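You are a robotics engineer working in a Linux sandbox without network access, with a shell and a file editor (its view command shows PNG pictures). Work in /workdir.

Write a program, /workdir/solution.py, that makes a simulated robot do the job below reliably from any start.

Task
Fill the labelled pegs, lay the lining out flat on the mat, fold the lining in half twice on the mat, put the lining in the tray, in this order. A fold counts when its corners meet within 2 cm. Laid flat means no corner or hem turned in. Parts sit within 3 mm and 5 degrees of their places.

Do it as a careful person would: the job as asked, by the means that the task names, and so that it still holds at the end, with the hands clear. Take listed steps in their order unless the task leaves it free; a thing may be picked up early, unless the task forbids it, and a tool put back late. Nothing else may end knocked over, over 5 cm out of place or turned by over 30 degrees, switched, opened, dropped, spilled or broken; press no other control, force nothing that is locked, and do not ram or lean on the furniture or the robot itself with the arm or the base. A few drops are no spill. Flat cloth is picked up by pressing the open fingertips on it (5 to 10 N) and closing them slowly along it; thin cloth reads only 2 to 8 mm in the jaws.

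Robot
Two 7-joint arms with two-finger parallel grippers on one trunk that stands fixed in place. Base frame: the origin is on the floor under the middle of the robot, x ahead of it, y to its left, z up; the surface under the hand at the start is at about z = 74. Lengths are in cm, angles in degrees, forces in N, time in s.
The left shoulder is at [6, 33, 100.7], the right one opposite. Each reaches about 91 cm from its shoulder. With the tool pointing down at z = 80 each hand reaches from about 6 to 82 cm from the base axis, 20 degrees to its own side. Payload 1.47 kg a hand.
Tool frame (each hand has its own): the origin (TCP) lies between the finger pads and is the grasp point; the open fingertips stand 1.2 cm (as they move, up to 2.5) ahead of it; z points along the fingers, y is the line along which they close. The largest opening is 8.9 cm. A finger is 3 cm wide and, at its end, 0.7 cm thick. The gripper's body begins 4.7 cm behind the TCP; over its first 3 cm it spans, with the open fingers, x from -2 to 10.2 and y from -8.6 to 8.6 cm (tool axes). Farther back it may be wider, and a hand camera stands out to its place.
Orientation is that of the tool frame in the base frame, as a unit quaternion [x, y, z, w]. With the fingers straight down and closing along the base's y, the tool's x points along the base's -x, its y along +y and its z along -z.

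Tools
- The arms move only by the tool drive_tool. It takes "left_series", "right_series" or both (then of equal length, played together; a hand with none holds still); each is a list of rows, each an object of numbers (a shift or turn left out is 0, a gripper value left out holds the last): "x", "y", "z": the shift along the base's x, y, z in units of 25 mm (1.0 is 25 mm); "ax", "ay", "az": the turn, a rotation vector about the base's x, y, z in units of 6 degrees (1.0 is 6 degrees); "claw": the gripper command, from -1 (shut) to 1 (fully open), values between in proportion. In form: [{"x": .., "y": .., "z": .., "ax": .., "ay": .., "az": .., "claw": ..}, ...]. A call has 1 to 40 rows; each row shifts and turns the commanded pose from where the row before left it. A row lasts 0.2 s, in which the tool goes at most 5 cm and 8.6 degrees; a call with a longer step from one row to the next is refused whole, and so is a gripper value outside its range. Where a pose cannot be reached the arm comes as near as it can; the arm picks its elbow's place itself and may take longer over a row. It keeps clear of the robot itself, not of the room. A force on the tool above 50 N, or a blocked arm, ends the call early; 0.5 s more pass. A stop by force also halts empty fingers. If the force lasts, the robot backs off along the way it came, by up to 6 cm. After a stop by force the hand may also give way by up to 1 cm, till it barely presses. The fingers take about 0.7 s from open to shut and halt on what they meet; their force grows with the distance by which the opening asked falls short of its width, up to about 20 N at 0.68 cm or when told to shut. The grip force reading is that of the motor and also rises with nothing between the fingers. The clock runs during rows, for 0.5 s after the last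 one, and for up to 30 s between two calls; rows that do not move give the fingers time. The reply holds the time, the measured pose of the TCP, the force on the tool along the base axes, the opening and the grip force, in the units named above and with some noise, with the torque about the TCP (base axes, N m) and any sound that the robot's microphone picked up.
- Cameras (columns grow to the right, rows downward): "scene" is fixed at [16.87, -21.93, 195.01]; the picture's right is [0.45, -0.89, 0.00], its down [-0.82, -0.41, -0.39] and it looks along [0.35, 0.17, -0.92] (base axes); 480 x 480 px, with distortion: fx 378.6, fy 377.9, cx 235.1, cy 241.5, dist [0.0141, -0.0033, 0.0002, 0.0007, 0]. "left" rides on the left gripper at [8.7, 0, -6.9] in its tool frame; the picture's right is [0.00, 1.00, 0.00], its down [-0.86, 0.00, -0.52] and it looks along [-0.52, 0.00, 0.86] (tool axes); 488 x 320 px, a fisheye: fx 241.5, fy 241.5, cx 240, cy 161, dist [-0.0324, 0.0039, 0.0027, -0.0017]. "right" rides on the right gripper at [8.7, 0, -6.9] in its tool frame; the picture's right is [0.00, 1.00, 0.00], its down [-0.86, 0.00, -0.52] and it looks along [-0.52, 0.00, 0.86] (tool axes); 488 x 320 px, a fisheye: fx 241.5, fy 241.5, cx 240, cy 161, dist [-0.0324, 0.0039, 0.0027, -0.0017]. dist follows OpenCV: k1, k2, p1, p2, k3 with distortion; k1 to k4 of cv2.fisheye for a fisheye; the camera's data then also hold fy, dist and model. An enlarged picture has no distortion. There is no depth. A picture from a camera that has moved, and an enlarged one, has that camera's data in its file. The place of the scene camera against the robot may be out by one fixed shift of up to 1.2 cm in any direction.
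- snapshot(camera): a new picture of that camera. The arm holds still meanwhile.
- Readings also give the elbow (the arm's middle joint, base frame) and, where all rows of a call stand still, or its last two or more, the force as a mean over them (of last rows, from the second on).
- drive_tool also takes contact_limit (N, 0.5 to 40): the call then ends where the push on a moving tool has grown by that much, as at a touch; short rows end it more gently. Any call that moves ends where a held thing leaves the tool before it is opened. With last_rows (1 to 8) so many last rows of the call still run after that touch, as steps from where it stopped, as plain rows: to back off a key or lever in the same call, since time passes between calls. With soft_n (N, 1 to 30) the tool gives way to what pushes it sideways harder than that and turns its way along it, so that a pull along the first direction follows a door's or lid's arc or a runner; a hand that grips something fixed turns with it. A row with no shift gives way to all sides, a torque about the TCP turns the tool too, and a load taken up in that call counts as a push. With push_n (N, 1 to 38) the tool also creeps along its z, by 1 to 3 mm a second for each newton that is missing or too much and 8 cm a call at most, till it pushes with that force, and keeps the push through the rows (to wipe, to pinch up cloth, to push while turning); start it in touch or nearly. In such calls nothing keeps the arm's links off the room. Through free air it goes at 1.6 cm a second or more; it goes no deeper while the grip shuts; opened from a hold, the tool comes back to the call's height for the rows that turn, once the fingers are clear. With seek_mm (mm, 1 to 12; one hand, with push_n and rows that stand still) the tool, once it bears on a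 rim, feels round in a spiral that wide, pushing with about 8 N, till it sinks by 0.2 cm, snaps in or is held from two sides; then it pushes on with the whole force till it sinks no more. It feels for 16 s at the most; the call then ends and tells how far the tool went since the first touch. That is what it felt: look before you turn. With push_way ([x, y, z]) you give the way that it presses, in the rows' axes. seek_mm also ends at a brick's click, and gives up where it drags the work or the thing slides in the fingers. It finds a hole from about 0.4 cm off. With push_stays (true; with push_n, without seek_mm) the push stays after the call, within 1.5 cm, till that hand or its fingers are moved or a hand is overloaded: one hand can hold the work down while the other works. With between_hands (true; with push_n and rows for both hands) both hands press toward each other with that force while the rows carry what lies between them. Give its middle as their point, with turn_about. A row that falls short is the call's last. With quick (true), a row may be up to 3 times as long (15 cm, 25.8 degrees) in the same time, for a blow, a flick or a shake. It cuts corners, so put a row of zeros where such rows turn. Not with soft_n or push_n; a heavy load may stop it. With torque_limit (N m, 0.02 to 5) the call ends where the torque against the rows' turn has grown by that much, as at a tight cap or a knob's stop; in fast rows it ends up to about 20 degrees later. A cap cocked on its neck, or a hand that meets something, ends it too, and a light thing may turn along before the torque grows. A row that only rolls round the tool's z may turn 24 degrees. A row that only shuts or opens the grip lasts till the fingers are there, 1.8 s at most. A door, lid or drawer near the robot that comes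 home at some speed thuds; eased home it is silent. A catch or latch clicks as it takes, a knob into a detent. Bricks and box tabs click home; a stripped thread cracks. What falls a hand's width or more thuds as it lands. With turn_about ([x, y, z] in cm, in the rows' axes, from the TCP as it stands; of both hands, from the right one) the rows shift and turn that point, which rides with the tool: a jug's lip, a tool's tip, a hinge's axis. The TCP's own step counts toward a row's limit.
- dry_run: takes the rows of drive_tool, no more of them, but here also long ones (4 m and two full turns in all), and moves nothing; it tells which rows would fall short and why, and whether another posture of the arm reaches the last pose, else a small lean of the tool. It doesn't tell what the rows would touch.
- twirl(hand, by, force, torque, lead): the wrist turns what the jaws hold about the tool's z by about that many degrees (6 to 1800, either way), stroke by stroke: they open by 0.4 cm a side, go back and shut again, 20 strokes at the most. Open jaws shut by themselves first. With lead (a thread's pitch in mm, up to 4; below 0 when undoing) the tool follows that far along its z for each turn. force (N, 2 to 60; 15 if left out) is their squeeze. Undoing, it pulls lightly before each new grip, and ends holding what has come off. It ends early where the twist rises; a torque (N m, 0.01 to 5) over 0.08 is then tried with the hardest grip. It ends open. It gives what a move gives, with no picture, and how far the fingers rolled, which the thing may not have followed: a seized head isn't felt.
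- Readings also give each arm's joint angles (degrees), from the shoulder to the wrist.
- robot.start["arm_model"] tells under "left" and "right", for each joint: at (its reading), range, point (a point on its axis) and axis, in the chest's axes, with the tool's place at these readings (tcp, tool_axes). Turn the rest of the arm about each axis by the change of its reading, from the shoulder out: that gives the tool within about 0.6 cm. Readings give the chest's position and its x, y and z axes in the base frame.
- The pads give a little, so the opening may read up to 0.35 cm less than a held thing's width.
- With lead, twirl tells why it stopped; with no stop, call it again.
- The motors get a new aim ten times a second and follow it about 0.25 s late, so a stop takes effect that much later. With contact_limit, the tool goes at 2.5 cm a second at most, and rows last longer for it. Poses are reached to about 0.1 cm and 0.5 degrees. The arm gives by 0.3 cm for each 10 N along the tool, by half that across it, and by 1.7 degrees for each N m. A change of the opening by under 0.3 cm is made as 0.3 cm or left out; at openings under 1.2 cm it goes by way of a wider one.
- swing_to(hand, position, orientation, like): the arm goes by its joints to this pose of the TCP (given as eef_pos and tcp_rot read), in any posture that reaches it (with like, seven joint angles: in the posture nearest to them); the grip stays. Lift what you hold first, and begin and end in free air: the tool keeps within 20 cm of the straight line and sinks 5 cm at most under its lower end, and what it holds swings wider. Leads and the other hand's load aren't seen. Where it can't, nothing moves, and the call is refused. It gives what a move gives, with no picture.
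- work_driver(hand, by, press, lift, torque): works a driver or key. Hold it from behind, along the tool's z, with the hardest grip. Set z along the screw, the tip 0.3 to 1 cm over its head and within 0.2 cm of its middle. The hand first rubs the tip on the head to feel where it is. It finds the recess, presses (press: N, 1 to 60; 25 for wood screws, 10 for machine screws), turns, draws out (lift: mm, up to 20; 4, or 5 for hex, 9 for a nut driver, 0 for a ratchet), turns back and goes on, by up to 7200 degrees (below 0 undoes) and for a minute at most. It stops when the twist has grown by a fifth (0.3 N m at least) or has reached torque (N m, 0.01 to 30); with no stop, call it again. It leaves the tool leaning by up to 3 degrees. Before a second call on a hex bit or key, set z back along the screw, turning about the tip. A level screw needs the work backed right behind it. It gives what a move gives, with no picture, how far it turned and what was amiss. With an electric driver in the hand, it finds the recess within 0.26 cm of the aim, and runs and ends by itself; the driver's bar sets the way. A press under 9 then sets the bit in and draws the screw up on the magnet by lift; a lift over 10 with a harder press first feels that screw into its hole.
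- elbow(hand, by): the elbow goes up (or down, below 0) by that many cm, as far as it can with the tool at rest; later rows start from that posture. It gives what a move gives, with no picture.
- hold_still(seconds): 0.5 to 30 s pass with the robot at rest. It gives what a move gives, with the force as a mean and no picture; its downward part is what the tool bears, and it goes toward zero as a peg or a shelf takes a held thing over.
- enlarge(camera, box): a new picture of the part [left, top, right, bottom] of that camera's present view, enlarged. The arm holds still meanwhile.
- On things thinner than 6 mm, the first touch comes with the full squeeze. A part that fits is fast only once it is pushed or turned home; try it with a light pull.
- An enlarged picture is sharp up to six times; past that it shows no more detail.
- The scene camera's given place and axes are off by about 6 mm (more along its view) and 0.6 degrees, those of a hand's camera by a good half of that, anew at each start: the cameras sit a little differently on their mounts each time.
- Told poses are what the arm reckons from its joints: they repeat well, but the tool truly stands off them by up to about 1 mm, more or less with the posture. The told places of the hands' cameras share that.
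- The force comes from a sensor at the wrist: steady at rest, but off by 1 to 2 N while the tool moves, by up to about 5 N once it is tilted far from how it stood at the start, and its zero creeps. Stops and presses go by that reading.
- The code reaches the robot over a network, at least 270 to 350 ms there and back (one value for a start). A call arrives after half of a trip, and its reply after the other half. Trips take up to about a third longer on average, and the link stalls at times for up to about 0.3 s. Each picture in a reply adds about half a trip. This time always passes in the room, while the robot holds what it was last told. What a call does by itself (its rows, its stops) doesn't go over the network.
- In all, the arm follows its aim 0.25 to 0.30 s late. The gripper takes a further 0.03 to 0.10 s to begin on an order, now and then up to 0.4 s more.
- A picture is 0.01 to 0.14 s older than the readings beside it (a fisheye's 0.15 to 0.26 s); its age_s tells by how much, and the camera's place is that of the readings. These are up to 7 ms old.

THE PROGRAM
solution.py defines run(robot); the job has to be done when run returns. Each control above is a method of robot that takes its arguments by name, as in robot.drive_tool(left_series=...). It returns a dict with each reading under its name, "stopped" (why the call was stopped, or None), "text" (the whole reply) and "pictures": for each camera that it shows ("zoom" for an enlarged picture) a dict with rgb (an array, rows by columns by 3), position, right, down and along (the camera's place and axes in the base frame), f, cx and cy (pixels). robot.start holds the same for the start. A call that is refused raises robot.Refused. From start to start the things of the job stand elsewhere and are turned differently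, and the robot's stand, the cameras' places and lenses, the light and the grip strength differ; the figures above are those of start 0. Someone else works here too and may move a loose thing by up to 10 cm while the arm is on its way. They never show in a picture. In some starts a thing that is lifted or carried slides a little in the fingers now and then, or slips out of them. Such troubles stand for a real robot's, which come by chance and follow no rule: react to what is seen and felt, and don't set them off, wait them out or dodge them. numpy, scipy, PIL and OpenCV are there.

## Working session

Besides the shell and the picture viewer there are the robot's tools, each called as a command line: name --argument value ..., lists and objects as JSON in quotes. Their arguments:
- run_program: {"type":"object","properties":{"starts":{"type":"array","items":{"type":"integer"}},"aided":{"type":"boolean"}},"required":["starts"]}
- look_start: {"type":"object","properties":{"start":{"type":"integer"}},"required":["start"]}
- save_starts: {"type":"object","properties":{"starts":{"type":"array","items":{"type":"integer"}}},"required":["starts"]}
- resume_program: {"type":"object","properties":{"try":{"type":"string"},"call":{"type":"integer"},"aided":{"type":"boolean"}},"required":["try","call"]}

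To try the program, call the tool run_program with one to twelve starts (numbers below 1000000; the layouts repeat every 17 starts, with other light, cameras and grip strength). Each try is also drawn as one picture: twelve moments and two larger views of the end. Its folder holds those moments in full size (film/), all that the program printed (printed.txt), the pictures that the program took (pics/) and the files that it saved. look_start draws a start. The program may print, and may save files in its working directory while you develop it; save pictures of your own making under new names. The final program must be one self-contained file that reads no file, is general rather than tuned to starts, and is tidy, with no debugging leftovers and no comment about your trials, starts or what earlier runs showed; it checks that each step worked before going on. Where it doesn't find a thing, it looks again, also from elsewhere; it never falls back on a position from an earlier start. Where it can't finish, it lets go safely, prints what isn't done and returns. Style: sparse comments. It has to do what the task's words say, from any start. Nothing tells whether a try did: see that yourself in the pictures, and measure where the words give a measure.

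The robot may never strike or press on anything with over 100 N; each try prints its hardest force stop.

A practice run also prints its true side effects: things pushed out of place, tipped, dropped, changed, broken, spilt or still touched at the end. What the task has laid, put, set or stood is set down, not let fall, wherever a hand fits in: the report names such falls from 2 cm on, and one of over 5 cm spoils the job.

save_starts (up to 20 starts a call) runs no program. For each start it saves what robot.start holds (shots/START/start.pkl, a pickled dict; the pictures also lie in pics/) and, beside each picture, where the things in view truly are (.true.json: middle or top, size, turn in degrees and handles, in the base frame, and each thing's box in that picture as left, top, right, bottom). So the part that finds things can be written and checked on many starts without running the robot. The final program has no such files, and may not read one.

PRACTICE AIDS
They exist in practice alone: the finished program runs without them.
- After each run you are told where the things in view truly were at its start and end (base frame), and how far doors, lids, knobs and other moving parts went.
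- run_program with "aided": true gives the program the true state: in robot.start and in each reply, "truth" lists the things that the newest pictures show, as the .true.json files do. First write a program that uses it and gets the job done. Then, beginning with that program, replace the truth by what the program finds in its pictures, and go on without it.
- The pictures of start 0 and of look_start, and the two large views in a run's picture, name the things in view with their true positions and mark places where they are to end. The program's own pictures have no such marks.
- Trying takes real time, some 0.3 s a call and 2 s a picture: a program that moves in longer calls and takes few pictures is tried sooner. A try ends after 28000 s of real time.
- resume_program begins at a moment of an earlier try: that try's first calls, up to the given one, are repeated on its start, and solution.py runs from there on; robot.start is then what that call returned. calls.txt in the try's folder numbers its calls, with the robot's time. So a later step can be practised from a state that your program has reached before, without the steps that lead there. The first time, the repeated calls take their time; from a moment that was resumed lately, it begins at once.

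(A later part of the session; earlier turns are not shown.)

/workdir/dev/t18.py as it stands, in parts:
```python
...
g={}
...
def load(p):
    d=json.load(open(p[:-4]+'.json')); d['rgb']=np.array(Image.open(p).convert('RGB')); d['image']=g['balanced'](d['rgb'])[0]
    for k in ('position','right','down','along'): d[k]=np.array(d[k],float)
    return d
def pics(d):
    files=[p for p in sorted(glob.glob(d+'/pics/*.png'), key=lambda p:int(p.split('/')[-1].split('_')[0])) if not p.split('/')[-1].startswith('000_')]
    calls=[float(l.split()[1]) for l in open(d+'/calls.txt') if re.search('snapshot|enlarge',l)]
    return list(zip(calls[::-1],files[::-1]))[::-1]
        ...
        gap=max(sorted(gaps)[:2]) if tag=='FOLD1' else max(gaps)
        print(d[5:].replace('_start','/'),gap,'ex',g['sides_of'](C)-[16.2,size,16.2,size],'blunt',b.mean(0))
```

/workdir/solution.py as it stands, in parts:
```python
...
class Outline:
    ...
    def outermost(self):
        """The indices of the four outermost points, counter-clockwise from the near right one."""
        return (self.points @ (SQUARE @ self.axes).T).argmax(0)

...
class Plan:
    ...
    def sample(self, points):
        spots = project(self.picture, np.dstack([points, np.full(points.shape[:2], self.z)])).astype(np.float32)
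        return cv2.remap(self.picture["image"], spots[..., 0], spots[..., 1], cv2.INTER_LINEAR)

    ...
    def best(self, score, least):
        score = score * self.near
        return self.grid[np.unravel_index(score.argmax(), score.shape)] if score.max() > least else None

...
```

run_program --starts '[129,130,131,132,133,134,135,136,137,138,139,140]' --aided false

```text
start 129: the program ran to its end; ended at 752 s after 299 calls; force stops 0; side effects: none; picture: runs/089_start129/film.png
truly, at the start (base frame, cm): spool of red thread middle [37.6, 13.3, 75.6], turned -107.0 degrees; roll of teal binding middle [34.0, 36.0, 75.8], turned 70.0 degrees; roll of black webbing middle [32.4, 23.5, 76.0], turned 143.0 degrees; lining middle [48.5, 19.6, 76.2], its own corners [[46.4, 22.2, 74.1], [40.5, 13.5, 75.6], [59.1, 18.1, 74.1], [52.4, 32.1, 74.1]], 24% lying open; mat top [54.5, -8.0, 74.0], turned -90.0 degrees; tray top [37.7, -42.0, 74.5], turned -90.0 degrees; trimmings board middle [30.7, 26.1, 74.4], turned -95.0 degrees; leaflet middle [71.0, -21.0, 87.3], turned -86.0 degrees; tray middle [41.5, -42.0, 76.5], turned -90.0 degrees
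truly, at the end (base frame, cm): spool of red thread middle [52.4, -33.2, 79.3], turned 179.0 degrees; roll of teal binding middle [52.4, -41.4, 77.8], turned 69.0 degrees; roll of black webbing middle [52.5, -49.5, 78.0], turned 141.0 degrees; lining middle [36.8, -41.5, 75.1], its own corners [[29.7, -51.2, 74.9], [29.6, -51.1, 74.8], [30.3, -51.1, 74.6], [29.6, -50.8, 75.4]], 25% lying open; mat top [54.5, -8.0, 74.0], turned -90.0 degrees; tray top [37.3, -41.5, 74.5], turned -90.0 degrees; trimmings board middle [30.7, 25.9, 74.4], turned -95.0 degrees; tray middle [41.2, -41.5, 76.5], turned -90.0 degrees; leaflet middle [71.0, -21.0, 87.3], turned -86.0 degrees

start 130: the program ran to its end; ended at 1165 s after 452 calls; force stops 0; side effects: none; picture: runs/089_start130/film.png
truly, at the start (base frame, cm): spool of red thread middle [38.5, 25.6, 75.6], turned 101.0 degrees; roll of teal binding middle [29.8, 31.9, 75.8], turned -87.0 degrees; roll of black webbing middle [26.8, 21.8, 76.0], turned -31.0 degrees; lining middle [50.6, 23.6, 75.8], its own corners [[46.6, 25.4, 74.1], [41.3, 15.2, 75.6], [58.1, 24.5, 74.1], [51.8, 36.3, 74.1]], 23% lying open; mat top [54.5, -8.0, 74.0], turned -90.0 degrees; tray top [37.7, -42.0, 74.5], turned -90.0 degrees; trimmings board middle [30.3, 23.4, 74.4], turned -87.0 degrees; leaflet middle [74.2, -18.7, 87.3], turned -76.0 degrees
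truly, at the end (base frame, cm): spool of red thread middle [52.6, -33.8, 79.3], turned -93.0 degrees; roll of teal binding middle [52.7, -42.0, 77.8], turned -76.0 degrees; roll of black webbing middle [52.9, -50.1, 78.0], turned -26.0 degrees; lining middle [38.1, -41.3, 74.9], its own corners [[31.2, -51.7, 75.0], [30.4, -50.6, 74.7], [30.0, -50.3, 74.6], [31.3, -51.5, 75.2]], 27% lying open; mat top [54.5, -8.0, 74.0], turned -90.0 degrees; tray top [37.6, -42.2, 74.5], turned -90.0 degrees; tray middle [41.5, -42.1, 76.5], turned -90.0 degrees; trimmings board middle [30.2, 23.3, 74.4], turned -86.0 degrees; leaflet middle [74.7, -18.7, 87.3], turned -77.0 degrees

start 131: the program ran to its end; ended at 787 s after 295 calls; force stops 0; side effects: none; picture: runs/089_start131/film.png
truly, at the start (base frame, cm): spool of red thread middle [29.5, 4.7, 75.6], turned 2.0 degrees; roll of teal binding middle [33.7, 29.9, 75.8], turned -101.0 degrees; roll of black webbing middle [30.6, 21.0, 76.0], turned 17.0 degrees; lining middle [49.4, 23.9, 76.2], its own corners [[45.4, 28.2, 74.1], [41.6, 17.0, 75.8], [57.6, 23.8, 74.1], [54.3, 35.5, 74.1]], 22% lying open; mat top [54.5, -8.0, 74.0], turned -90.0 degrees; tray top [37.7, -42.0, 74.5], turned -90.0 degrees; trimmings board middle [32.1, 21.5, 74.4], turned -101.0 degrees; leaflet middle [73.7, -18.8, 87.3], turned -101.0 degrees; tray middle [41.5, -42.0, 76.5], turned -90.0 degrees
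truly, at the end (base frame, cm): spool of red thread middle [52.5, -33.9, 79.3], turned 149.0 degrees; roll of teal binding middle [52.6, -42.0, 77.8], turned -101.0 degrees; roll of black webbing middle [52.7, -50.2, 78.0], turned 15.0 degrees; lining middle [36.6, -41.8, 74.9], its own corners [[29.2, -52.1, 74.7], [29.7, -51.3, 74.6], [29.1, -50.9, 74.6], [29.9, -51.6, 75.0]], 25% lying open; mat top [54.5, -8.0, 74.0], turned -90.0 degrees; tray top [37.5, -42.2, 74.5], turned -89.0 degrees; trimmings board middle [31.7, 21.2, 74.4], turned -100.0 degrees; tray middle [41.3, -42.2, 76.5], turned -89.0 degrees; leaflet middle [73.7, -18.8, 87.3], turned -101.0 degrees

start 132: the program ran to its end; ended at 752 s after 299 calls; force stops 0; side effects: none; picture: runs/089_start132/film.png
truly, at the start (base frame, cm): spool of red thread middle [30.3, 9.3, 75.7], turned -4.0 degrees; roll of teal binding middle [31.9, 38.2, 75.7], turned -138.0 degrees; roll of black webbing middle [27.0, 24.3, 76.0], turned -170.0 degrees; lining middle [56.9, 23.5, 75.8], its own corners [[55.5, 29.2, 74.1], [47.8, 17.0, 76.1], [66.9, 22.4, 74.1], [59.2, 37.2, 74.1]], 27% lying open; mat top [54.5, -8.0, 74.0], turned -90.0 degrees; tray top [37.7, -42.0, 74.5], turned -90.0 degrees; leaflet middle [76.9, -13.8, 87.3], turned -102.0 degrees; trimmings board middle [30.0, 25.5, 74.4], turned -90.0 degrees; tray middle [41.5, -42.0, 76.5], turned -90.0 degrees
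truly, at the end (base frame, cm): spool of red thread middle [52.8, -33.9, 79.3], turned 57.0 degrees; roll of teal binding middle [52.8, -42.1, 77.8], turned -143.0 degrees; roll of black webbing middle [52.9, -50.3, 78.0], turned -171.0 degrees; lining middle [37.6, -41.7, 74.9], its own corners [[29.9, -51.7, 74.8], [30.2, -51.0, 74.7], [29.9, -50.7, 74.6], [30.0, -51.5, 75.1]], 25% lying open; mat top [54.5, -8.0, 74.0], turned -90.0 degrees; tray top [37.7, -42.2, 74.5], turned -90.0 degrees; tray middle [41.6, -42.2, 76.5], turned -90.0 degrees; trimmings board middle [29.5, 25.7, 74.4], turned -91.0 degrees; leaflet middle [76.9, -13.8, 87.3], turned -102.0 degrees

start 133: the program ran to its end; ended at 1009 s after 389 calls; force stops 0; side effects: none; picture: runs/089_start133/film.png
truly, at the start (base frame, cm): spool of red thread middle [30.0, 19.1, 75.7], turned -6.0 degrees; roll of teal binding middle [26.8, 44.1, 75.8], turned 109.0 degrees; roll of black webbing middle [34.5, 32.9, 75.8], turned 172.0 degrees; lining middle [52.2, 35.7, 75.8], its own corners [[50.3, 40.8, 74.1], [42.7, 30.3, 75.5], [60.5, 33.6, 74.1], [58.0, 48.4, 74.1]], 23% lying open; mat top [54.5, 2.0, 74.0], turned -90.0 degrees; tray top [37.7, -32.0, 74.5], turned -90.0 degrees; trimmings board middle [29.9, 35.2, 74.4], turned -96.0 degrees; leaflet middle [70.0, -6.6, 87.3], turned -87.0 degrees; tray middle [41.5, -32.0, 76.5], turned -90.0 degrees
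truly, at the end (base frame, cm): spool of red thread middle [52.6, -22.9, 79.3], turned -157.0 degrees; roll of teal binding middle [52.7, -31.1, 77.8], turned 98.0 degrees; roll of black webbing middle [52.8, -39.3, 78.0], turned 175.0 degrees; lining middle [36.9, -30.6, 74.9], its own corners [[29.6, -40.3, 74.7], [29.5, -40.5, 74.8], [29.2, -40.0, 74.9], [29.3, -40.2, 74.6]], 27% lying open; mat top [54.5, 2.0, 74.0], turned -90.0 degrees; tray top [37.6, -31.2, 74.5], turned -90.0 degrees; tray middle [41.4, -31.2, 76.5], turned -90.0 degrees; trimmings board middle [29.9, 35.4, 74.4], turned -95.0 degrees; teal cord lock barrel middle [56.0, -64.5, 76.4], turned -90.0 degrees; red cord lock barrel middle [62.0, -64.5, 76.4], turned -90.0 degrees; barrel block middle [62.0, -64.5, 74.6], turned -90.0 degrees; black cord lock barrel middle [68.0, -64.5, 76.4], turned -90.0 degrees; leaflet middle [70.0, -6.6, 87.3], turned -87.0 degrees

start 134: the program ran to its end; ended at 1207 s after 496 calls; force stops 0; side effects: none; picture: runs/089_start134/film.png
truly, at the start (base frame, cm): spool of red thread middle [31.8, 16.5, 77.3], turned 153.0 degrees; roll of teal binding middle [29.7, 35.9, 75.7], turned -109.0 degrees; roll of black webbing middle [29.2, 23.2, 76.0], turned -95.0 degrees; lining middle [48.3, 18.8, 75.9], its own corners [[44.6, 21.3, 74.1], [40.0, 11.5, 75.3], [57.7, 19.6, 74.1], [51.0, 32.7, 74.1]], 29% lying open; mat top [54.5, -8.0, 74.0], turned -90.0 degrees; tray top [37.7, -42.0, 74.5], turned -90.0 degrees; trimmings board middle [29.2, 23.6, 74.4], turned -95.0 degrees; leaflet middle [70.0, -8.8, 87.3], turned -84.0 degrees
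truly, at the end (base frame, cm): spool of red thread middle [52.5, -33.4, 79.3], turned 153.0 degrees; roll of teal binding middle [52.6, -41.5, 77.8], turned -116.0 degrees; roll of black webbing middle [52.8, -49.7, 78.0], turned -92.0 degrees; lining middle [36.8, -41.4, 74.9], its own corners [[29.2, -50.9, 74.6], [29.8, -51.2, 74.9], [29.8, -51.6, 74.7], [30.3, -51.5, 74.6]], 26% lying open; mat top [54.5, -8.0, 74.0], turned -90.0 degrees; tray top [37.6, -41.8, 74.5], turned -89.0 degrees; tray middle [41.4, -41.7, 76.5], turned -89.0 degrees; trimmings board middle [29.7, 23.6, 74.4], turned -94.0 degrees; leaflet middle [70.0, -8.8, 87.3], turned -84.0 degrees

start 135: the program ran to its end; ended at 1323 s after 513 calls; force stops 0; side effects: none; picture: runs/089_start135/film.png
truly, at the start (base frame, cm): spool of red thread middle [30.9, 14.9, 75.6], turned -179.0 degrees; roll of teal binding middle [31.2, 43.5, 75.8], turned 135.0 degrees; roll of black webbing middle [29.5, 31.3, 76.0], turned -88.0 degrees; lining middle [49.6, 28.8, 76.0], its own corners [[47.3, 34.5, 74.1], [41.3, 23.6, 76.3], [60.6, 25.6, 74.1], [57.5, 40.7, 74.1]], 24% lying open; mat top [54.5, -3.0, 74.0], turned -90.0 degrees; tray top [37.7, -37.0, 74.5], turned -90.0 degrees; trimmings board middle [29.5, 31.7, 74.4], turned -88.0 degrees; leaflet middle [75.5, -12.8, 87.3], turned -86.0 degrees; tray middle [41.5, -37.0, 76.5], turned -90.0 degrees
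truly, at the end (base frame, cm): spool of red thread middle [52.7, -27.9, 79.3], turned -116.0 degrees; roll of teal binding middle [52.8, -36.1, 77.8], turned 133.0 degrees; roll of black webbing middle [52.9, -44.3, 78.0], turned -87.0 degrees; lining middle [37.2, -35.1, 74.9], its own corners [[30.1, -44.8, 74.7], [29.8, -45.2, 74.9], [29.4, -44.8, 75.0], [30.0, -44.6, 74.6]], 26% lying open; mat top [54.5, -3.0, 74.0], turned -90.0 degrees; tray top [37.7, -36.2, 74.5], turned -90.0 degrees; tray middle [41.5, -36.2, 76.5], turned -90.0 degrees; trimmings board middle [29.5, 31.6, 74.4], turned -88.0 degrees; teal cord lock barrel middle [56.0, -69.5, 76.4], turned -90.0 degrees; leaflet middle [75.5, -12.8, 87.3], turned -86.0 degrees; red cord lock barrel middle [62.0, -69.5, 76.4], turned -90.0 degrees; barrel block middle [62.0, -69.5, 74.6], turned -90.0 degrees

start 136: the program ran to its end; ended at 928 s after 395 calls; force stops 0; side effects: none; picture: runs/089_start136/film.png
truly, at the start (base frame, cm): spool of red thread middle [36.8, 11.4, 75.6], turned 52.0 degrees; roll of teal binding middle [26.4, 38.6, 75.5], turned -125.0 degrees; roll of black webbing middle [32.6, 28.5, 76.0], turned 158.0 degrees; lining middle [57.3, 28.3, 76.0], its own corners [[54.2, 32.3, 74.1], [47.8, 23.8, 75.5], [66.3, 27.6, 74.1], [61.6, 40.3, 74.1]], 24% lying open; mat top [54.5, -8.0, 74.0], turned -90.0 degrees; tray top [37.7, -42.0, 74.5], turned -90.0 degrees; trimmings board middle [30.0, 25.5, 74.4], turned -90.0 degrees; leaflet middle [74.5, -19.9, 87.3], turned -85.0 degrees
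truly, at the end (base frame, cm): spool of red thread middle [52.7, -33.8, 79.3], turned -176.0 degrees; roll of teal binding middle [52.8, -42.0, 77.8], turned -143.0 degrees; roll of black webbing middle [52.9, -50.1, 78.0], turned 155.0 degrees; lining middle [37.2, -41.6, 74.9], its own corners [[29.2, -51.2, 74.7], [29.8, -51.1, 74.7], [29.3, -50.9, 74.6], [29.4, -50.8, 75.0]], 27% lying open; mat top [54.5, -8.0, 74.0], turned -90.0 degrees; tray top [37.7, -42.1, 74.5], turned -90.0 degrees; tray middle [41.5, -42.1, 76.5], turned -90.0 degrees; trimmings board middle [29.8, 25.6, 74.4], turned -90.0 degrees; leaflet middle [74.5, -19.9, 87.3], turned -85.0 degrees

start 137: the program ran to its end; ended at 976 s after 363 calls; force stops 0; side effects: none; picture: runs/089_start137/film.png
truly, at the start (base frame, cm): spool of red thread middle [27.6, 8.7, 75.6], turned -1.0 degrees; roll of teal binding middle [34.1, 38.4, 75.5], turned -111.0 degrees; roll of black webbing middle [33.4, 24.6, 76.0], turned -105.0 degrees; lining middle [55.8, 19.5, 75.9], its own corners [[51.1, 24.7, 74.1], [47.3, 11.3, 76.0], [65.6, 21.2, 74.1], [57.8, 33.3, 74.1]], 25% lying open; mat top [54.5, -8.0, 74.0], turned -90.0 degrees; tray top [37.7, -42.0, 74.5], turned -90.0 degrees; trimmings board middle [30.0, 25.5, 74.4], turned -90.0 degrees; leaflet middle [73.4, -6.8, 87.3], turned -97.0 degrees; tray middle [41.5, -42.0, 76.5], turned -90.0 degrees
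truly, at the end (base frame, cm): spool of red thread middle [52.9, -33.8, 79.3], turned 118.0 degrees; roll of teal binding middle [53.0, -41.9, 77.8], turned -115.0 degrees; roll of black webbing middle [53.0, -50.1, 78.0], turned -105.0 degrees; lining middle [37.8, -42.2, 74.9], its own corners [[30.3, -52.3, 75.1], [30.4, -51.6, 74.8], [30.6, -51.8, 74.6], [30.7, -52.1, 75.2]], 26% lying open; mat top [54.5, -8.0, 74.0], turned -90.0 degrees; tray top [37.9, -42.0, 74.5], turned -90.0 degrees; tray middle [41.7, -42.0, 76.5], turned -90.0 degrees; trimmings board middle [30.0, 25.5, 74.4], turned -90.0 degrees

start 138: the program ran to its end; ended at 817 s after 312 calls; force stops 0; side effects: none; picture: runs/089_start138/film.png
truly, at the start (base frame, cm): spool of red thread middle [24.6, 10.0, 75.6], turned 156.0 degrees; roll of teal binding middle [26.1, 38.2, 75.6], turned -152.0 degrees; roll of black webbing middle [26.6, 25.4, 76.0], turned -176.0 degrees; lining middle [59.5, 25.7, 76.0], its own corners [[56.2, 33.2, 74.1], [50.1, 19.8, 75.5], [70.0, 24.1, 74.1], [59.2, 37.8, 74.1]], 28% lying open; mat top [54.5, -8.0, 74.0], turned -90.0 degrees; tray top [37.7, -42.0, 74.5], turned -90.0 degrees; trimmings board middle [30.1, 26.4, 74.4], turned -91.0 degrees; leaflet middle [71.2, -19.8, 87.3], turned -86.0 degrees; tray middle [41.5, -42.0, 76.5], turned -90.0 degrees
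truly, at the end (base frame, cm): spool of red thread middle [52.9, -33.1, 79.3], turned -29.0 degrees; roll of teal binding middle [52.9, -41.3, 77.8], turned -155.0 degrees; roll of black webbing middle [53.0, -49.4, 78.0], turned -176.0 degrees; lining middle [37.5, -40.7, 74.9], its own corners [[30.1, -49.7, 74.6], [30.4, -50.9, 75.6], [30.3, -50.9, 74.6], [30.3, -50.3, 74.6]], 26% lying open; mat top [54.5, -8.0, 74.0], turned -90.0 degrees; tray top [37.8, -41.4, 74.5], turned -90.0 degrees; trimmings board middle [30.3, 26.4, 74.4], turned -91.0 degrees; tray middle [41.7, -41.4, 76.5], turned -90.0 degrees; leaflet middle [71.2, -19.8, 87.3], turned -86.0 degrees

start 139: the program ran to its end; ended at 1764 s after 682 calls; force stops 0; side effects: none; picture: runs/089_start139/film.png
truly, at the start (base frame, cm): spool of red thread middle [31.9, 15.8, 77.3], turned -26.0 degrees; roll of teal binding middle [30.8, 33.3, 75.8], turned 163.0 degrees; roll of black webbing middle [32.5, 22.4, 76.0], turned -97.0 degrees; lining middle [49.7, 19.2, 76.0], its own corners [[46.0, 21.7, 74.1], [41.8, 11.9, 75.5], [58.5, 20.5, 74.1], [52.6, 33.4, 74.1]], 28% lying open; mat top [54.5, -8.0, 74.0], turned -90.0 degrees; tray top [37.7, -42.0, 74.5], turned -90.0 degrees; trimmings board middle [30.6, 25.5, 74.4], turned -102.0 degrees; leaflet middle [77.5, -13.3, 87.3], turned -72.0 degrees; tray middle [41.5, -42.0, 76.5], turned -90.0 degrees
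truly, at the end (base frame, cm): spool of red thread middle [52.9, -33.4, 79.3], turned -28.0 degrees; roll of teal binding middle [53.0, -41.5, 77.8], turned 154.0 degrees; roll of black webbing middle [53.1, -49.7, 78.0], turned -91.0 degrees; lining middle [37.4, -41.3, 74.9], its own corners [[29.5, -50.7, 74.6], [30.0, -50.5, 75.7], [30.1, -51.1, 75.1], [30.0, -51.0, 74.7]], 25% lying open; mat top [54.5, -8.0, 74.0], turned -90.0 degrees; tray top [37.9, -41.7, 74.5], turned -90.0 degrees; trimmings board middle [30.9, 25.8, 74.4], turned -101.0 degrees; tray middle [41.7, -41.7, 76.5], turned -90.0 degrees; leaflet middle [77.5, -13.3, 87.3], turned -72.0 degrees

start 140: the program ran to its end; ended at 1047 s after 433 calls; force stops 0; side effects: none; picture: runs/089_start140/film.png
truly, at the start (base frame, cm): spool of red thread middle [26.7, 31.0, 77.3], turned 154.0 degrees; roll of teal binding middle [32.2, 24.8, 75.8], turned 177.0 degrees; roll of black webbing middle [35.0, 35.3, 75.8], turned -101.0 degrees; lining middle [48.8, 28.2, 76.0], its own corners [[46.3, 34.2, 74.1], [39.2, 22.3, 75.5], [59.5, 27.4, 74.1], [50.2, 40.6, 74.1]], 27% lying open; mat top [54.5, 2.0, 74.0], turned -90.0 degrees; tray top [37.7, -32.0, 74.5], turned -90.0 degrees; leaflet middle [75.9, -5.5, 87.3], turned -78.0 degrees; trimmings board middle [30.0, 35.5, 74.4], turned -90.0 degrees; tray middle [41.5, -32.0, 76.5], turned -90.0 degrees
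truly, at the end (base frame, cm): spool of red thread middle [52.7, -23.0, 79.3], turned 155.0 degrees; roll of teal binding middle [52.8, -31.2, 77.8], turned 161.0 degrees; roll of black webbing middle [52.9, -39.3, 78.0], turned -98.0 degrees; lining middle [37.3, -30.7, 74.9], its own corners [[30.2, -40.8, 74.8], [30.4, -40.4, 74.7], [29.5, -40.1, 74.6], [30.0, -40.7, 75.6]], 26% lying open; mat top [54.5, 2.0, 74.0], turned -90.0 degrees; tray top [37.7, -31.4, 74.5], turned -89.0 degrees; tray middle [41.6, -31.3, 76.5], turned -89.0 degrees; trimmings board middle [30.0, 35.9, 74.4], turned -90.0 degrees; teal cord lock barrel middle [56.0, -64.5, 76.4], turned -90.0 degrees; barrel block middle [62.0, -64.5, 74.6], turned -90.0 degrees
```

```bash
cd /workdir; cmp solution.py dev/final_v3.py && cmp solution.py runs/089_start140/solution.py && echo "solution.py is the build that was run"
for d in runs/089_start*; do echo "$d printed: [$(cat $d/printed.txt)]"; done
python3 - <<'E'
import numpy as np, itertools
C={129:[[29.7,-51.2,74.9],[29.6,-51.1,74.8],[30.3,-51.1,74.6],[29.6,-50.8,75.4]],
130:[[31.2,-51.7,75.0],[30.4,-50.6,74.7],[30.0,-50.3,74.6],[31.3,-51.5,75.2]],
131:[[29.2,-52.1,74.7],[29.7,-51.3,74.6],[29.1,-50.9,74.6],[29.9,-51.6,75.0]],
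132:[[29.9,-51.7,74.8],[30.2,-51.0,74.7],[29.9,-50.7,74.6],[30.0,-51.5,75.1]],
133:[[29.6,-40.3,74.7],[29.5,-40.5,74.8],[29.2,-40.0,74.9],[29.3,-40.2,74.6]],
134:[[29.2,-50.9,74.6],[29.8,-51.2,74.9],[29.8,-51.6,74.7],[30.3,-51.5,74.6]],
135:[[30.1,-44.8,74.7],[29.8,-45.2,74.9],[29.4,-44.8,75.0],[30.0,-44.6,74.6]],
136:[[29.2,-51.2,74.7],[29.8,-51.1,74.7],[29.3,-50.9,74.6],[29.4,-50.8,75.0]],
137:[[30.3,-52.3,75.1],[30.4,-51.6,74.8],[30.6,-51.8,74.6],[30.7,-52.1,75.2]],
138:[[30.1,-49.7,74.6],[30.4,-50.9,75.6],[30.3,-50.9,74.6],[30.3,-50.3,74.6]],
139:[[29.5,-50.7,74.6],[30.0,-50.5,75.7],[30.1,-51.1,75.1],[30.0,-51.0,74.7]],
140:[[30.2,-40.8,74.8],[30.4,-40.4,74.7],[29.5,-40.1,74.6],[30.0,-40.7,75.6]]}
P={129:([41.2,-41.5],[52.4,-33.2],[52.4,-41.4],[52.5,-49.5]),130:([41.5,-42.1],[52.6,-33.8],[52.7,-42.0],[52.9,-50.1]),
131:([41.3,-42.2],[52.5,-33.9],[52.6,-42.0],[52.7,-50.2]),132:([41.6,-42.2],[52.8,-33.9],[52.8,-42.1],[52.9,-50.3]),
133:([41.4,-31.2],[52.6,-22.9],[52.7,-31.1],[52.8,-39.3]),134:([41.4,-41.7],[52.5,-33.4],[52.6,-41.5],[52.8,-49.7]),
135:([41.5,-36.2],[52.7,-27.9],[52.8,-36.1],[52.9,-44.3]),136:([41.5,-42.1],[52.7,-33.8],[52.8,-42.0],[52.9,-50.1]),
137:([41.7,-42.0],[52.9,-33.8],[53.0,-41.9],[53.0,-50.1]),138:([41.7,-41.4],[52.9,-33.1],[52.9,-41.3],[53.0,-49.4]),
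139:([41.7,-41.7],[52.9,-33.4],[53.0,-41.5],[53.1,-49.7]),140:([41.6,-31.3],[52.7,-23.0],[52.8,-31.2],[52.9,-39.3])}
for s,c in C.items():
    c=np.array(c); gap=max(np.linalg.norm(a-b) for a,b in itertools.combinations(c,2))
    m,*p=map(np.array,P[s]); q=np.array(p)-m; W=np.array([[11.3,8.2],[11.3,0],[11.3,-8.2]])
    a=np.arctan2((W[:,0]*q[:,1]-W[:,1]*q[:,0]).sum(),(W*q).sum()); R=np.array([[np.cos(a),np.sin(a)],[-np.sin(a),np.cos(a)]])
    print(s,'gap %.2f'%gap,'tray turn %.1f'%np.degrees(a),'off pegs',np.linalg.norm(q-W@R,axis=1).round(2))
E
cat > /tmp/fin.py <<'E'
import sys; sys.path.insert(0,'dev'); sys.argv=['x']
from t18 import *
import cv2
def tile(pic,mid,half,z,tag):
    pl=g['Plan'](pic,mid,half,z,half/145)
    im=np.clip(pl.sample(pl.grid)*1.1,0,255).astype(np.uint8)[::-1,::-1,::-1].copy(); im=cv2.resize(im,(290,290))
    cv2.putText(im,tag,(2,14),0,0.5,(255,255,255),1); return im
F,T=[],[]
for d in sorted(glob.glob('runs/089_start*')):
    P=pics(d); names=[p.split('_')[-1][:-4] for t,p in P]; pat=['right']*4+['left']*6+['right']*2+['left']*2; n=0
    for i in range(len(P)-len(pat)):
        if names[i:i+len(pat)]!=pat: continue
        try: o=g['Outline'](load(P[i+10][1]))
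        except Exception: continue
        s=g['sides_of'](o.points[o.outermost()])
        if abs(s-[32.4,39.6,32.4,39.6]).max()<2.5: best=o; n+=1; sides=s
    print(d,'flat',n,sides)
    F.append(tile(best.picture,best.middle,23,74.2,d[-3:]+' flat'))
    pic=load(P[-1][1]); T.append(tile(pic,g['Tray'](pic).middle,19,76.8,d[-3:]+' end'))
A=F+T
cv2.imwrite('/tmp/fin.png',np.vstack([np.hstack(A[i:i+6]) for i in range(0,24,6)]))
E
python3 /tmp/fin.py
```

```text
solution.py is the build that was run
runs/089_start129 printed: []
runs/089_start130 printed: []
runs/089_start131 printed: []
runs/089_start132 printed: []
runs/089_start133 printed: []
runs/089_start134 printed: []
runs/089_start135 printed: []
runs/089_start136 printed: []
runs/089_start137 printed: []
runs/089_start138 printed: []
runs/089_start139 printed: []
runs/089_start140 printed: []
129 gap 1.10 tray turn 0.6 off pegs [0.02 0.1  0.12]
130 gap 1.89 tray turn 0.8 off pegs [0.1  0.11 0.05]
131 gap 1.21 tray turn 0.8 off pegs [0.06 0.04 0.04]
132 gap 1.02 tray turn 0.5 off pegs [0.03 0.1  0.07]
133 gap 0.59 tray turn 0.6 off pegs [0.02 0.01 0.02]
134 gap 1.25 tray turn 0.9 off pegs [0.1  0.1  0.03]
135 gap 0.76 tray turn 0.6 off pegs [0.02 0.01 0.02]
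136 gap 0.61 tray turn 0.7 off pegs [0.03 0.03 0.06]
137 gap 0.77 tray turn 0.3 off pegs [0.08 0.03 0.06]
138 gap 1.59 tray turn 0.6 off pegs [0.02 0.1  0.12]
139 gap 1.22 tray turn 0.8 off pegs [0.06 0.04 0.04]
140 gap 1.27 tray turn 0.7 off pegs [0.11 0.11 0.12]
runs/089_start129 flat 1 [31.7 38.8 32.4 39.1]
runs/089_start130 flat 1 [32.4 39.7 32.  39.5]
runs/089_start131 flat 1 [32.2 39.3 31.6 39.3]
runs/089_start132 flat 1 [32.2 39.5 32.4 39.5]
runs/089_start133 flat 1 [32.  39.5 32.3 39.5]
runs/089_start134 flat 1 [32.2 39.5 32.  39.7]
runs/089_start135 flat 1 [32.8 40.  32.7 39.4]
runs/089_start136 flat 1 [32.6 39.8 31.9 39.6]
runs/089_start137 flat 1 [32.2 39.2 31.5 39.2]
runs/089_start138 flat 1 [32.  38.7 31.8 38.5]
runs/089_start139 flat 2 [32.1 38.8 32.1 39.2]
runs/089_start140 flat 1 [32.2 39.6 32.4 39.5]
```

View /tmp/fin.png

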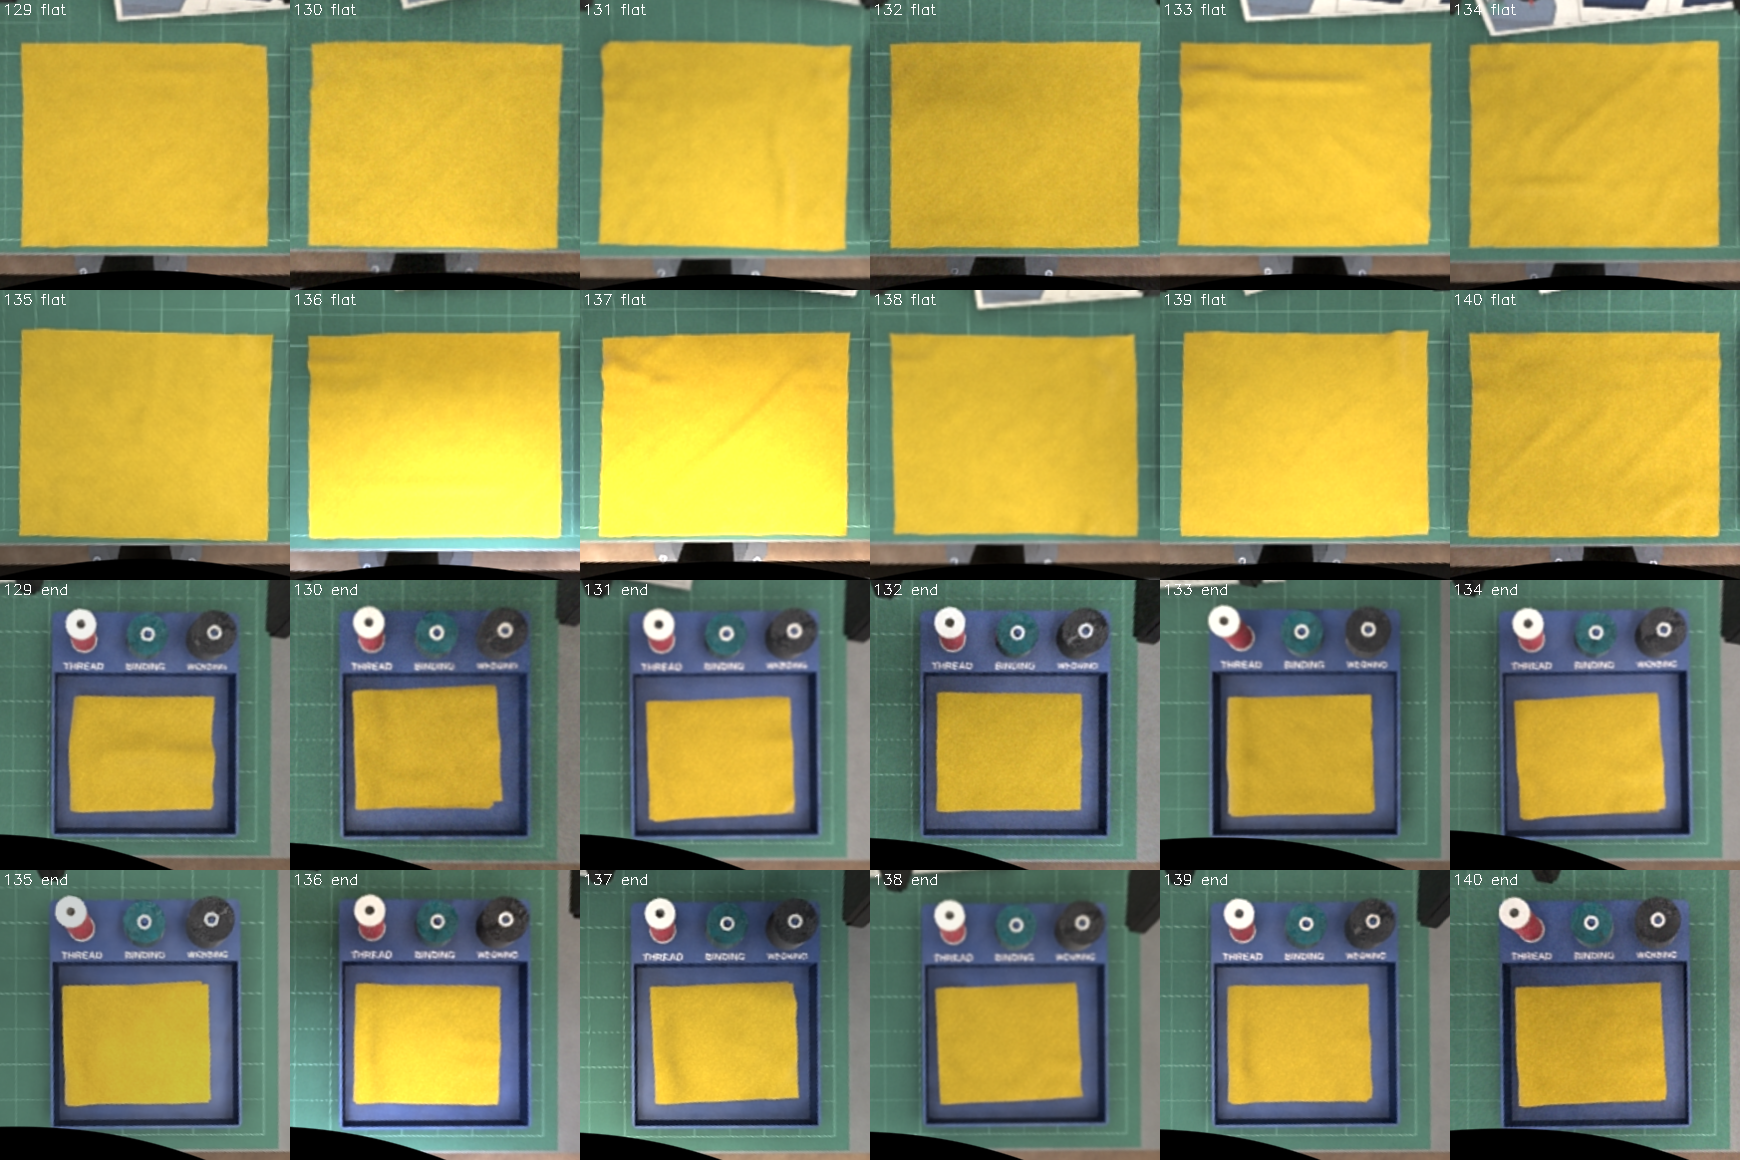

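```bash
cd /workdir; cat > /tmp/chk.py <<'E'
import sys; sys.path.insert(0,'dev'); sys.argv=['x']
from t18 import *
import cv2
for d in sorted(glob.glob('runs/089_start*')):
    P=pics(d); seq=[]
    for t,p in P[:70]:
        if not p.endswith('right.png'): continue
        pic=load(p)
        if pic['position'][2]<104 or pic['position'][1]>-25: continue
        try: n=len(g['Tray'](pic).pegs)
        except Exception: continue
        seq.append((round(t),n))
        if n==0: break
    print(d[-3:],'(time, empty pegs)',seq)
P=pics('runs/089_start131'); names=[p.split('_')[-1][:-4] for t,p in P]; pat=['right']*4+['left']*6+['right']*2+['left']*2
i=[i for i in range(len(P)-14) if names[i:i+14]==pat][-1]
o=g['Outline'](load(P[i+10][1])); tip=o.points[o.outermost()[2]]
a=cv2.resize(cv2.imread(P[i+6][1]),(732,480)); pic=load(P[i+7][1]); pl=g['Plan'](pic,tip-2,6,74.2,0.025)
b=cv2.resize(np.clip(pl.sample(pl.grid),0,255).astype(np.uint8)[::-1,::-1,::-1].copy(),(480,480))
cv2.imwrite('/tmp/c131.png',np.hstack([a,b]))
E
python3 /tmp/chk.py; echo; grep -nE "log\(|rep\(|truth|open\(|pickle|imread|import |print\(|#" solution.py | cut -c1-150; python3 -m py_compile solution.py && echo compiles
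```

```text
129 (time, empty pegs) [(2, 3), (57, 2), (108, 1), (172, 0)]
130 (time, empty pegs) [(6, 3), (58, 2), (87, 2), (88, 2), (145, 1), (211, 0)]
131 (time, empty pegs) [(11, 3), (65, 2), (121, 1), (186, 0)]
132 (time, empty pegs) [(2, 3), (55, 2), (109, 1), (172, 0)]
133 (time, empty pegs) [(11, 3), (63, 2), (89, 2), (91, 2), (146, 1), (213, 0)]
134 (time, empty pegs) [(7, 3), (59, 2), (106, 2), (108, 2), (158, 2), (159, 2), (215, 1), (271, 0)]
135 (time, empty pegs) [(11, 3), (66, 2), (95, 2), (97, 2), (156, 1), (218, 1), (219, 1), (279, 0)]
136 (time, empty pegs) [(3, 3), (56, 3), (58, 3), (66, 3), (115, 3), (117, 3), (126, 3), (174, 2), (232, 1), (290, 1), (292, 1), (351, 0)]
137 (time, empty pegs) [(2, 3), (58, 2), (114, 1), (181, 0)]
138 (time, empty pegs) [(2, 3), (62, 2), (117, 1), (185, 0)]
139 (time, empty pegs) [(2, 3), (56, 2), (110, 1), (134, 1), (136, 1), (187, 0)]
140 (time, empty pegs) [(3, 3), (58, 2), (84, 2), (85, 2), (136, 1), (183, 1), (184, 1), (239, 0)]

6:import cv2
7:import numpy as np
8:from scipy import ndimage, optimize
9:from scipy.spatial.transform import Rotation
100:        self.holding = {}  # for each hand on a corner, its yaw less the way in which that corner opens
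101:        self.blocked = []  # grasps on the way to which the fingers met something
102:        self.squint = 0.0  # how far to the side the right camera sees what is between the fingers
180:# ---------------------------------------------------------------- pictures
234:# ---------------------------------------------------------------- seeing the lining
339:        light = np.log(np.maximum(plan.sample(plan.grid)[..., 0], 5))
359:# ---------------------------------------------------------------- seeing the parts, the pegs and the board
494:# ---------------------------------------------------------------- filling the pegs
727:# ---------------------------------------------------------------- handling the lining
901:# ---------------------------------------------------------------- laying the lining flat
1282:# ---------------------------------------------------------------- folding the lining
1415:# ---------------------------------------------------------------- putting the lining in the tray
1463:# ---------------------------------------------------------------- the job
1505:        print("Stopped:", trouble)
1509:        print("Not done:", "; ".join(to_do))
compiles
```

View /tmp/c131.png

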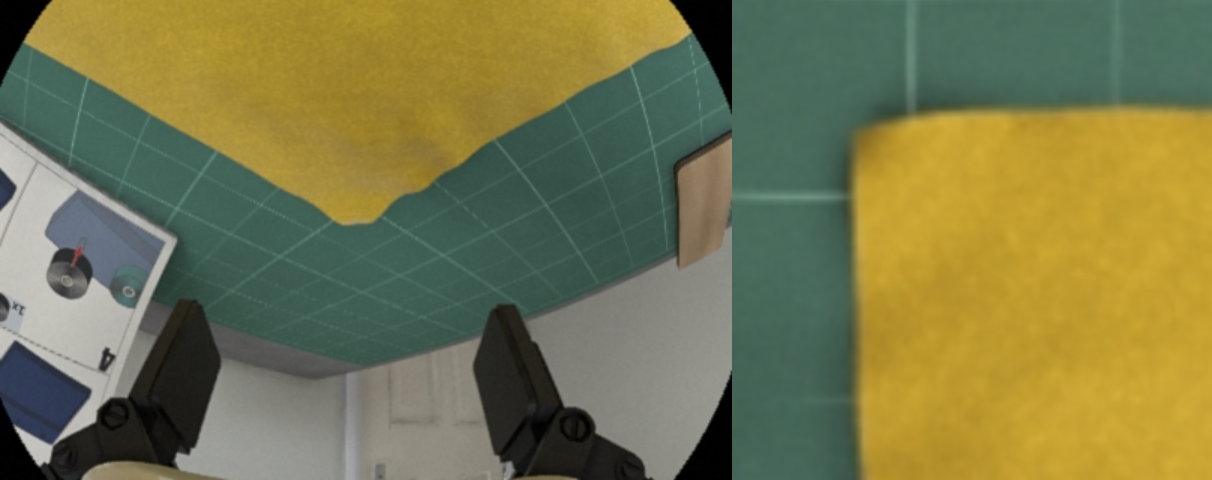

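```bash
cd /workdir; cat > /tmp/chk2.py <<'E'
import sys; sys.path.insert(0,'dev'); sys.argv=['x']
from t18 import *
import cv2
ims=[]
for s,t0,t1 in [(130,58,87),(133,63,89),(134,59,106),(134,108,158),(135,66,95),(135,156,218),(136,3,56),(136,66,115),(136,232,290),(139,110,134),(140,58,84),(140,136,183)]:
    d=f'runs/089_start{s}'; P=pics(d)
    calls=[l.split() for l in open(d+'/calls.txt') if l[0].isdigit()]
    print(s,' '.join(f"{c[1]}{'p' if c[3]=='snapshot' else ''}" for c in calls if t0<=float(c[1])<=t1+1))
    before=[x for x in P if t0<x[0]<t1-1][-1]; after=[x for x in P if x[0]>t1+2.6][:1]
    after=[x for x in P if x[0]>t1+2.6][0]
    for t,p in (before,after):
        im=cv2.resize(cv2.imread(p),(305,200)); cv2.putText(im,f'{s} t{t:.0f} '+p.split('_')[-1][:-4],(60,14),0,0.5,(0,0,255),1); ims.append(im)
cv2.imwrite('/tmp/tr.png',np.vstack([np.hstack(ims[i:i+6]) for i in range(0,len(ims),6)]))
E
python3 /tmp/chk2.py
```

```text
130 58.2 58.5p 60.4 60.7p 64.2 64.5p 66.0 68.5 70.9 72.2 73.4 77.6 79.7 81.2 82.4 83.5 86.3 86.6p
133 64.3 64.7p 68.2 68.6p 70.1 72.5 74.8 76.1 77.4 80.5 82.0 83.3 84.7 85.9 88.8 89.2p
134 59.2p 60.5 60.8p 63.6 63.9p 65.4 67.8 70.4 71.7 73.1 77.5 79.4 81.2 82.6 85.2 85.6p 86.8 87.2p 88.8 90.0 92.3 94.6 95.9 97.2 98.0 99.5 100.5 102.0 103.4 105.9 106.2p
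134 109.3 109.6p 112.3 112.7p 116.6 117.0p 119.2 121.7 124.3 125.6 127.0 128.5 130.1 131.9 133.3 137.0 137.3p 139.0 140.3 142.9 145.5 146.9 148.1 149.6 151.0 152.1 153.7 154.9 157.1 157.5p 158.9
135 66.2 66.5p 68.6 69.0p 71.9 72.3p 73.9 76.2 78.9 80.1 81.4 86.5 88.2 89.7 91.0 92.1 95.0 95.3p
135 156.2 156.5p 158.5 158.9p 162.6 163.0p 164.7 167.0 169.2 170.6 171.9 179.6 181.7 183.6 184.9 187.8 194.1 194.5p 195.8 196.2p 198.2 199.4 201.9 204.2 205.6 206.9 210.2 211.6 212.7 214.2 215.3 217.2 217.6p
136 4.6 7.2 8.8 9.2p 11.9 12.2p 13.7 16.0 18.9 20.1 21.4 25.1 27.2 29.1 30.4 33.0 33.4p 35.0 36.2 38.7 41.6 42.9 44.2 48.3 49.7 50.8 52.7 53.7 55.7 56.0p
136 71.1 71.5p 73.0 75.2 77.9 79.1 80.4 84.2 86.1 88.0 89.4 93.5 93.8p 95.3 96.5 99.0 101.0 102.3 103.6 107.4 108.6 109.7 111.4 112.7 114.5 114.9p
136 233.4 233.7p 238.5 238.8p 240.3 242.5 245.0 246.3 247.6 253.1 255.3 257.1 258.5 261.5 267.9 268.3p 269.7 270.0p 271.9 273.2 275.4 278.0 279.3 280.8 282.3 283.3 285.0 286.2 289.5 289.8p
139 110.1p 112.2 112.5p 114.9 115.2p 116.7 119.0 121.0 122.3 123.5 125.8 127.5 128.7 130.0 131.0 133.5 133.8p
140 59.2 59.5p 63.1 63.4p 65.0 67.5 69.9 71.2 72.6 75.2 76.9 77.9 79.2 80.2 83.3 83.6p 85.0
140 136.9 137.2p 140.0 140.3p 141.8 144.1 146.3 147.6 148.8 152.9 155.1 156.9 158.2 161.8 162.1p 164.8 166.0 168.3 170.9 172.2 173.4 175.5 176.9 178.0 179.4 180.7 182.6 182.8p
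```

View /tmp/tr.png

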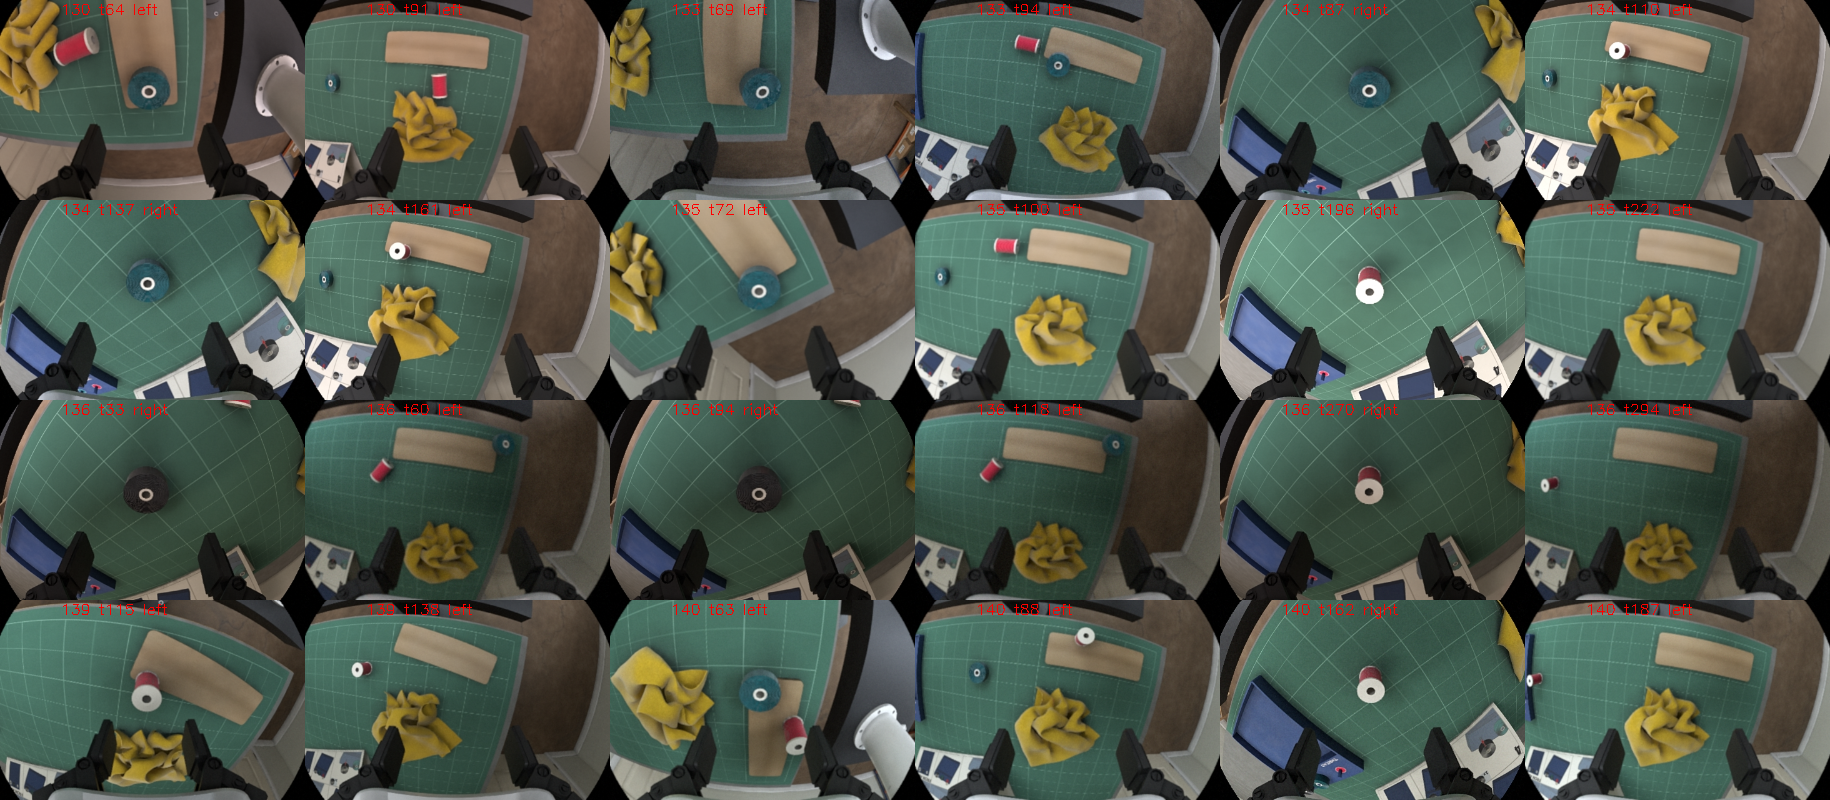

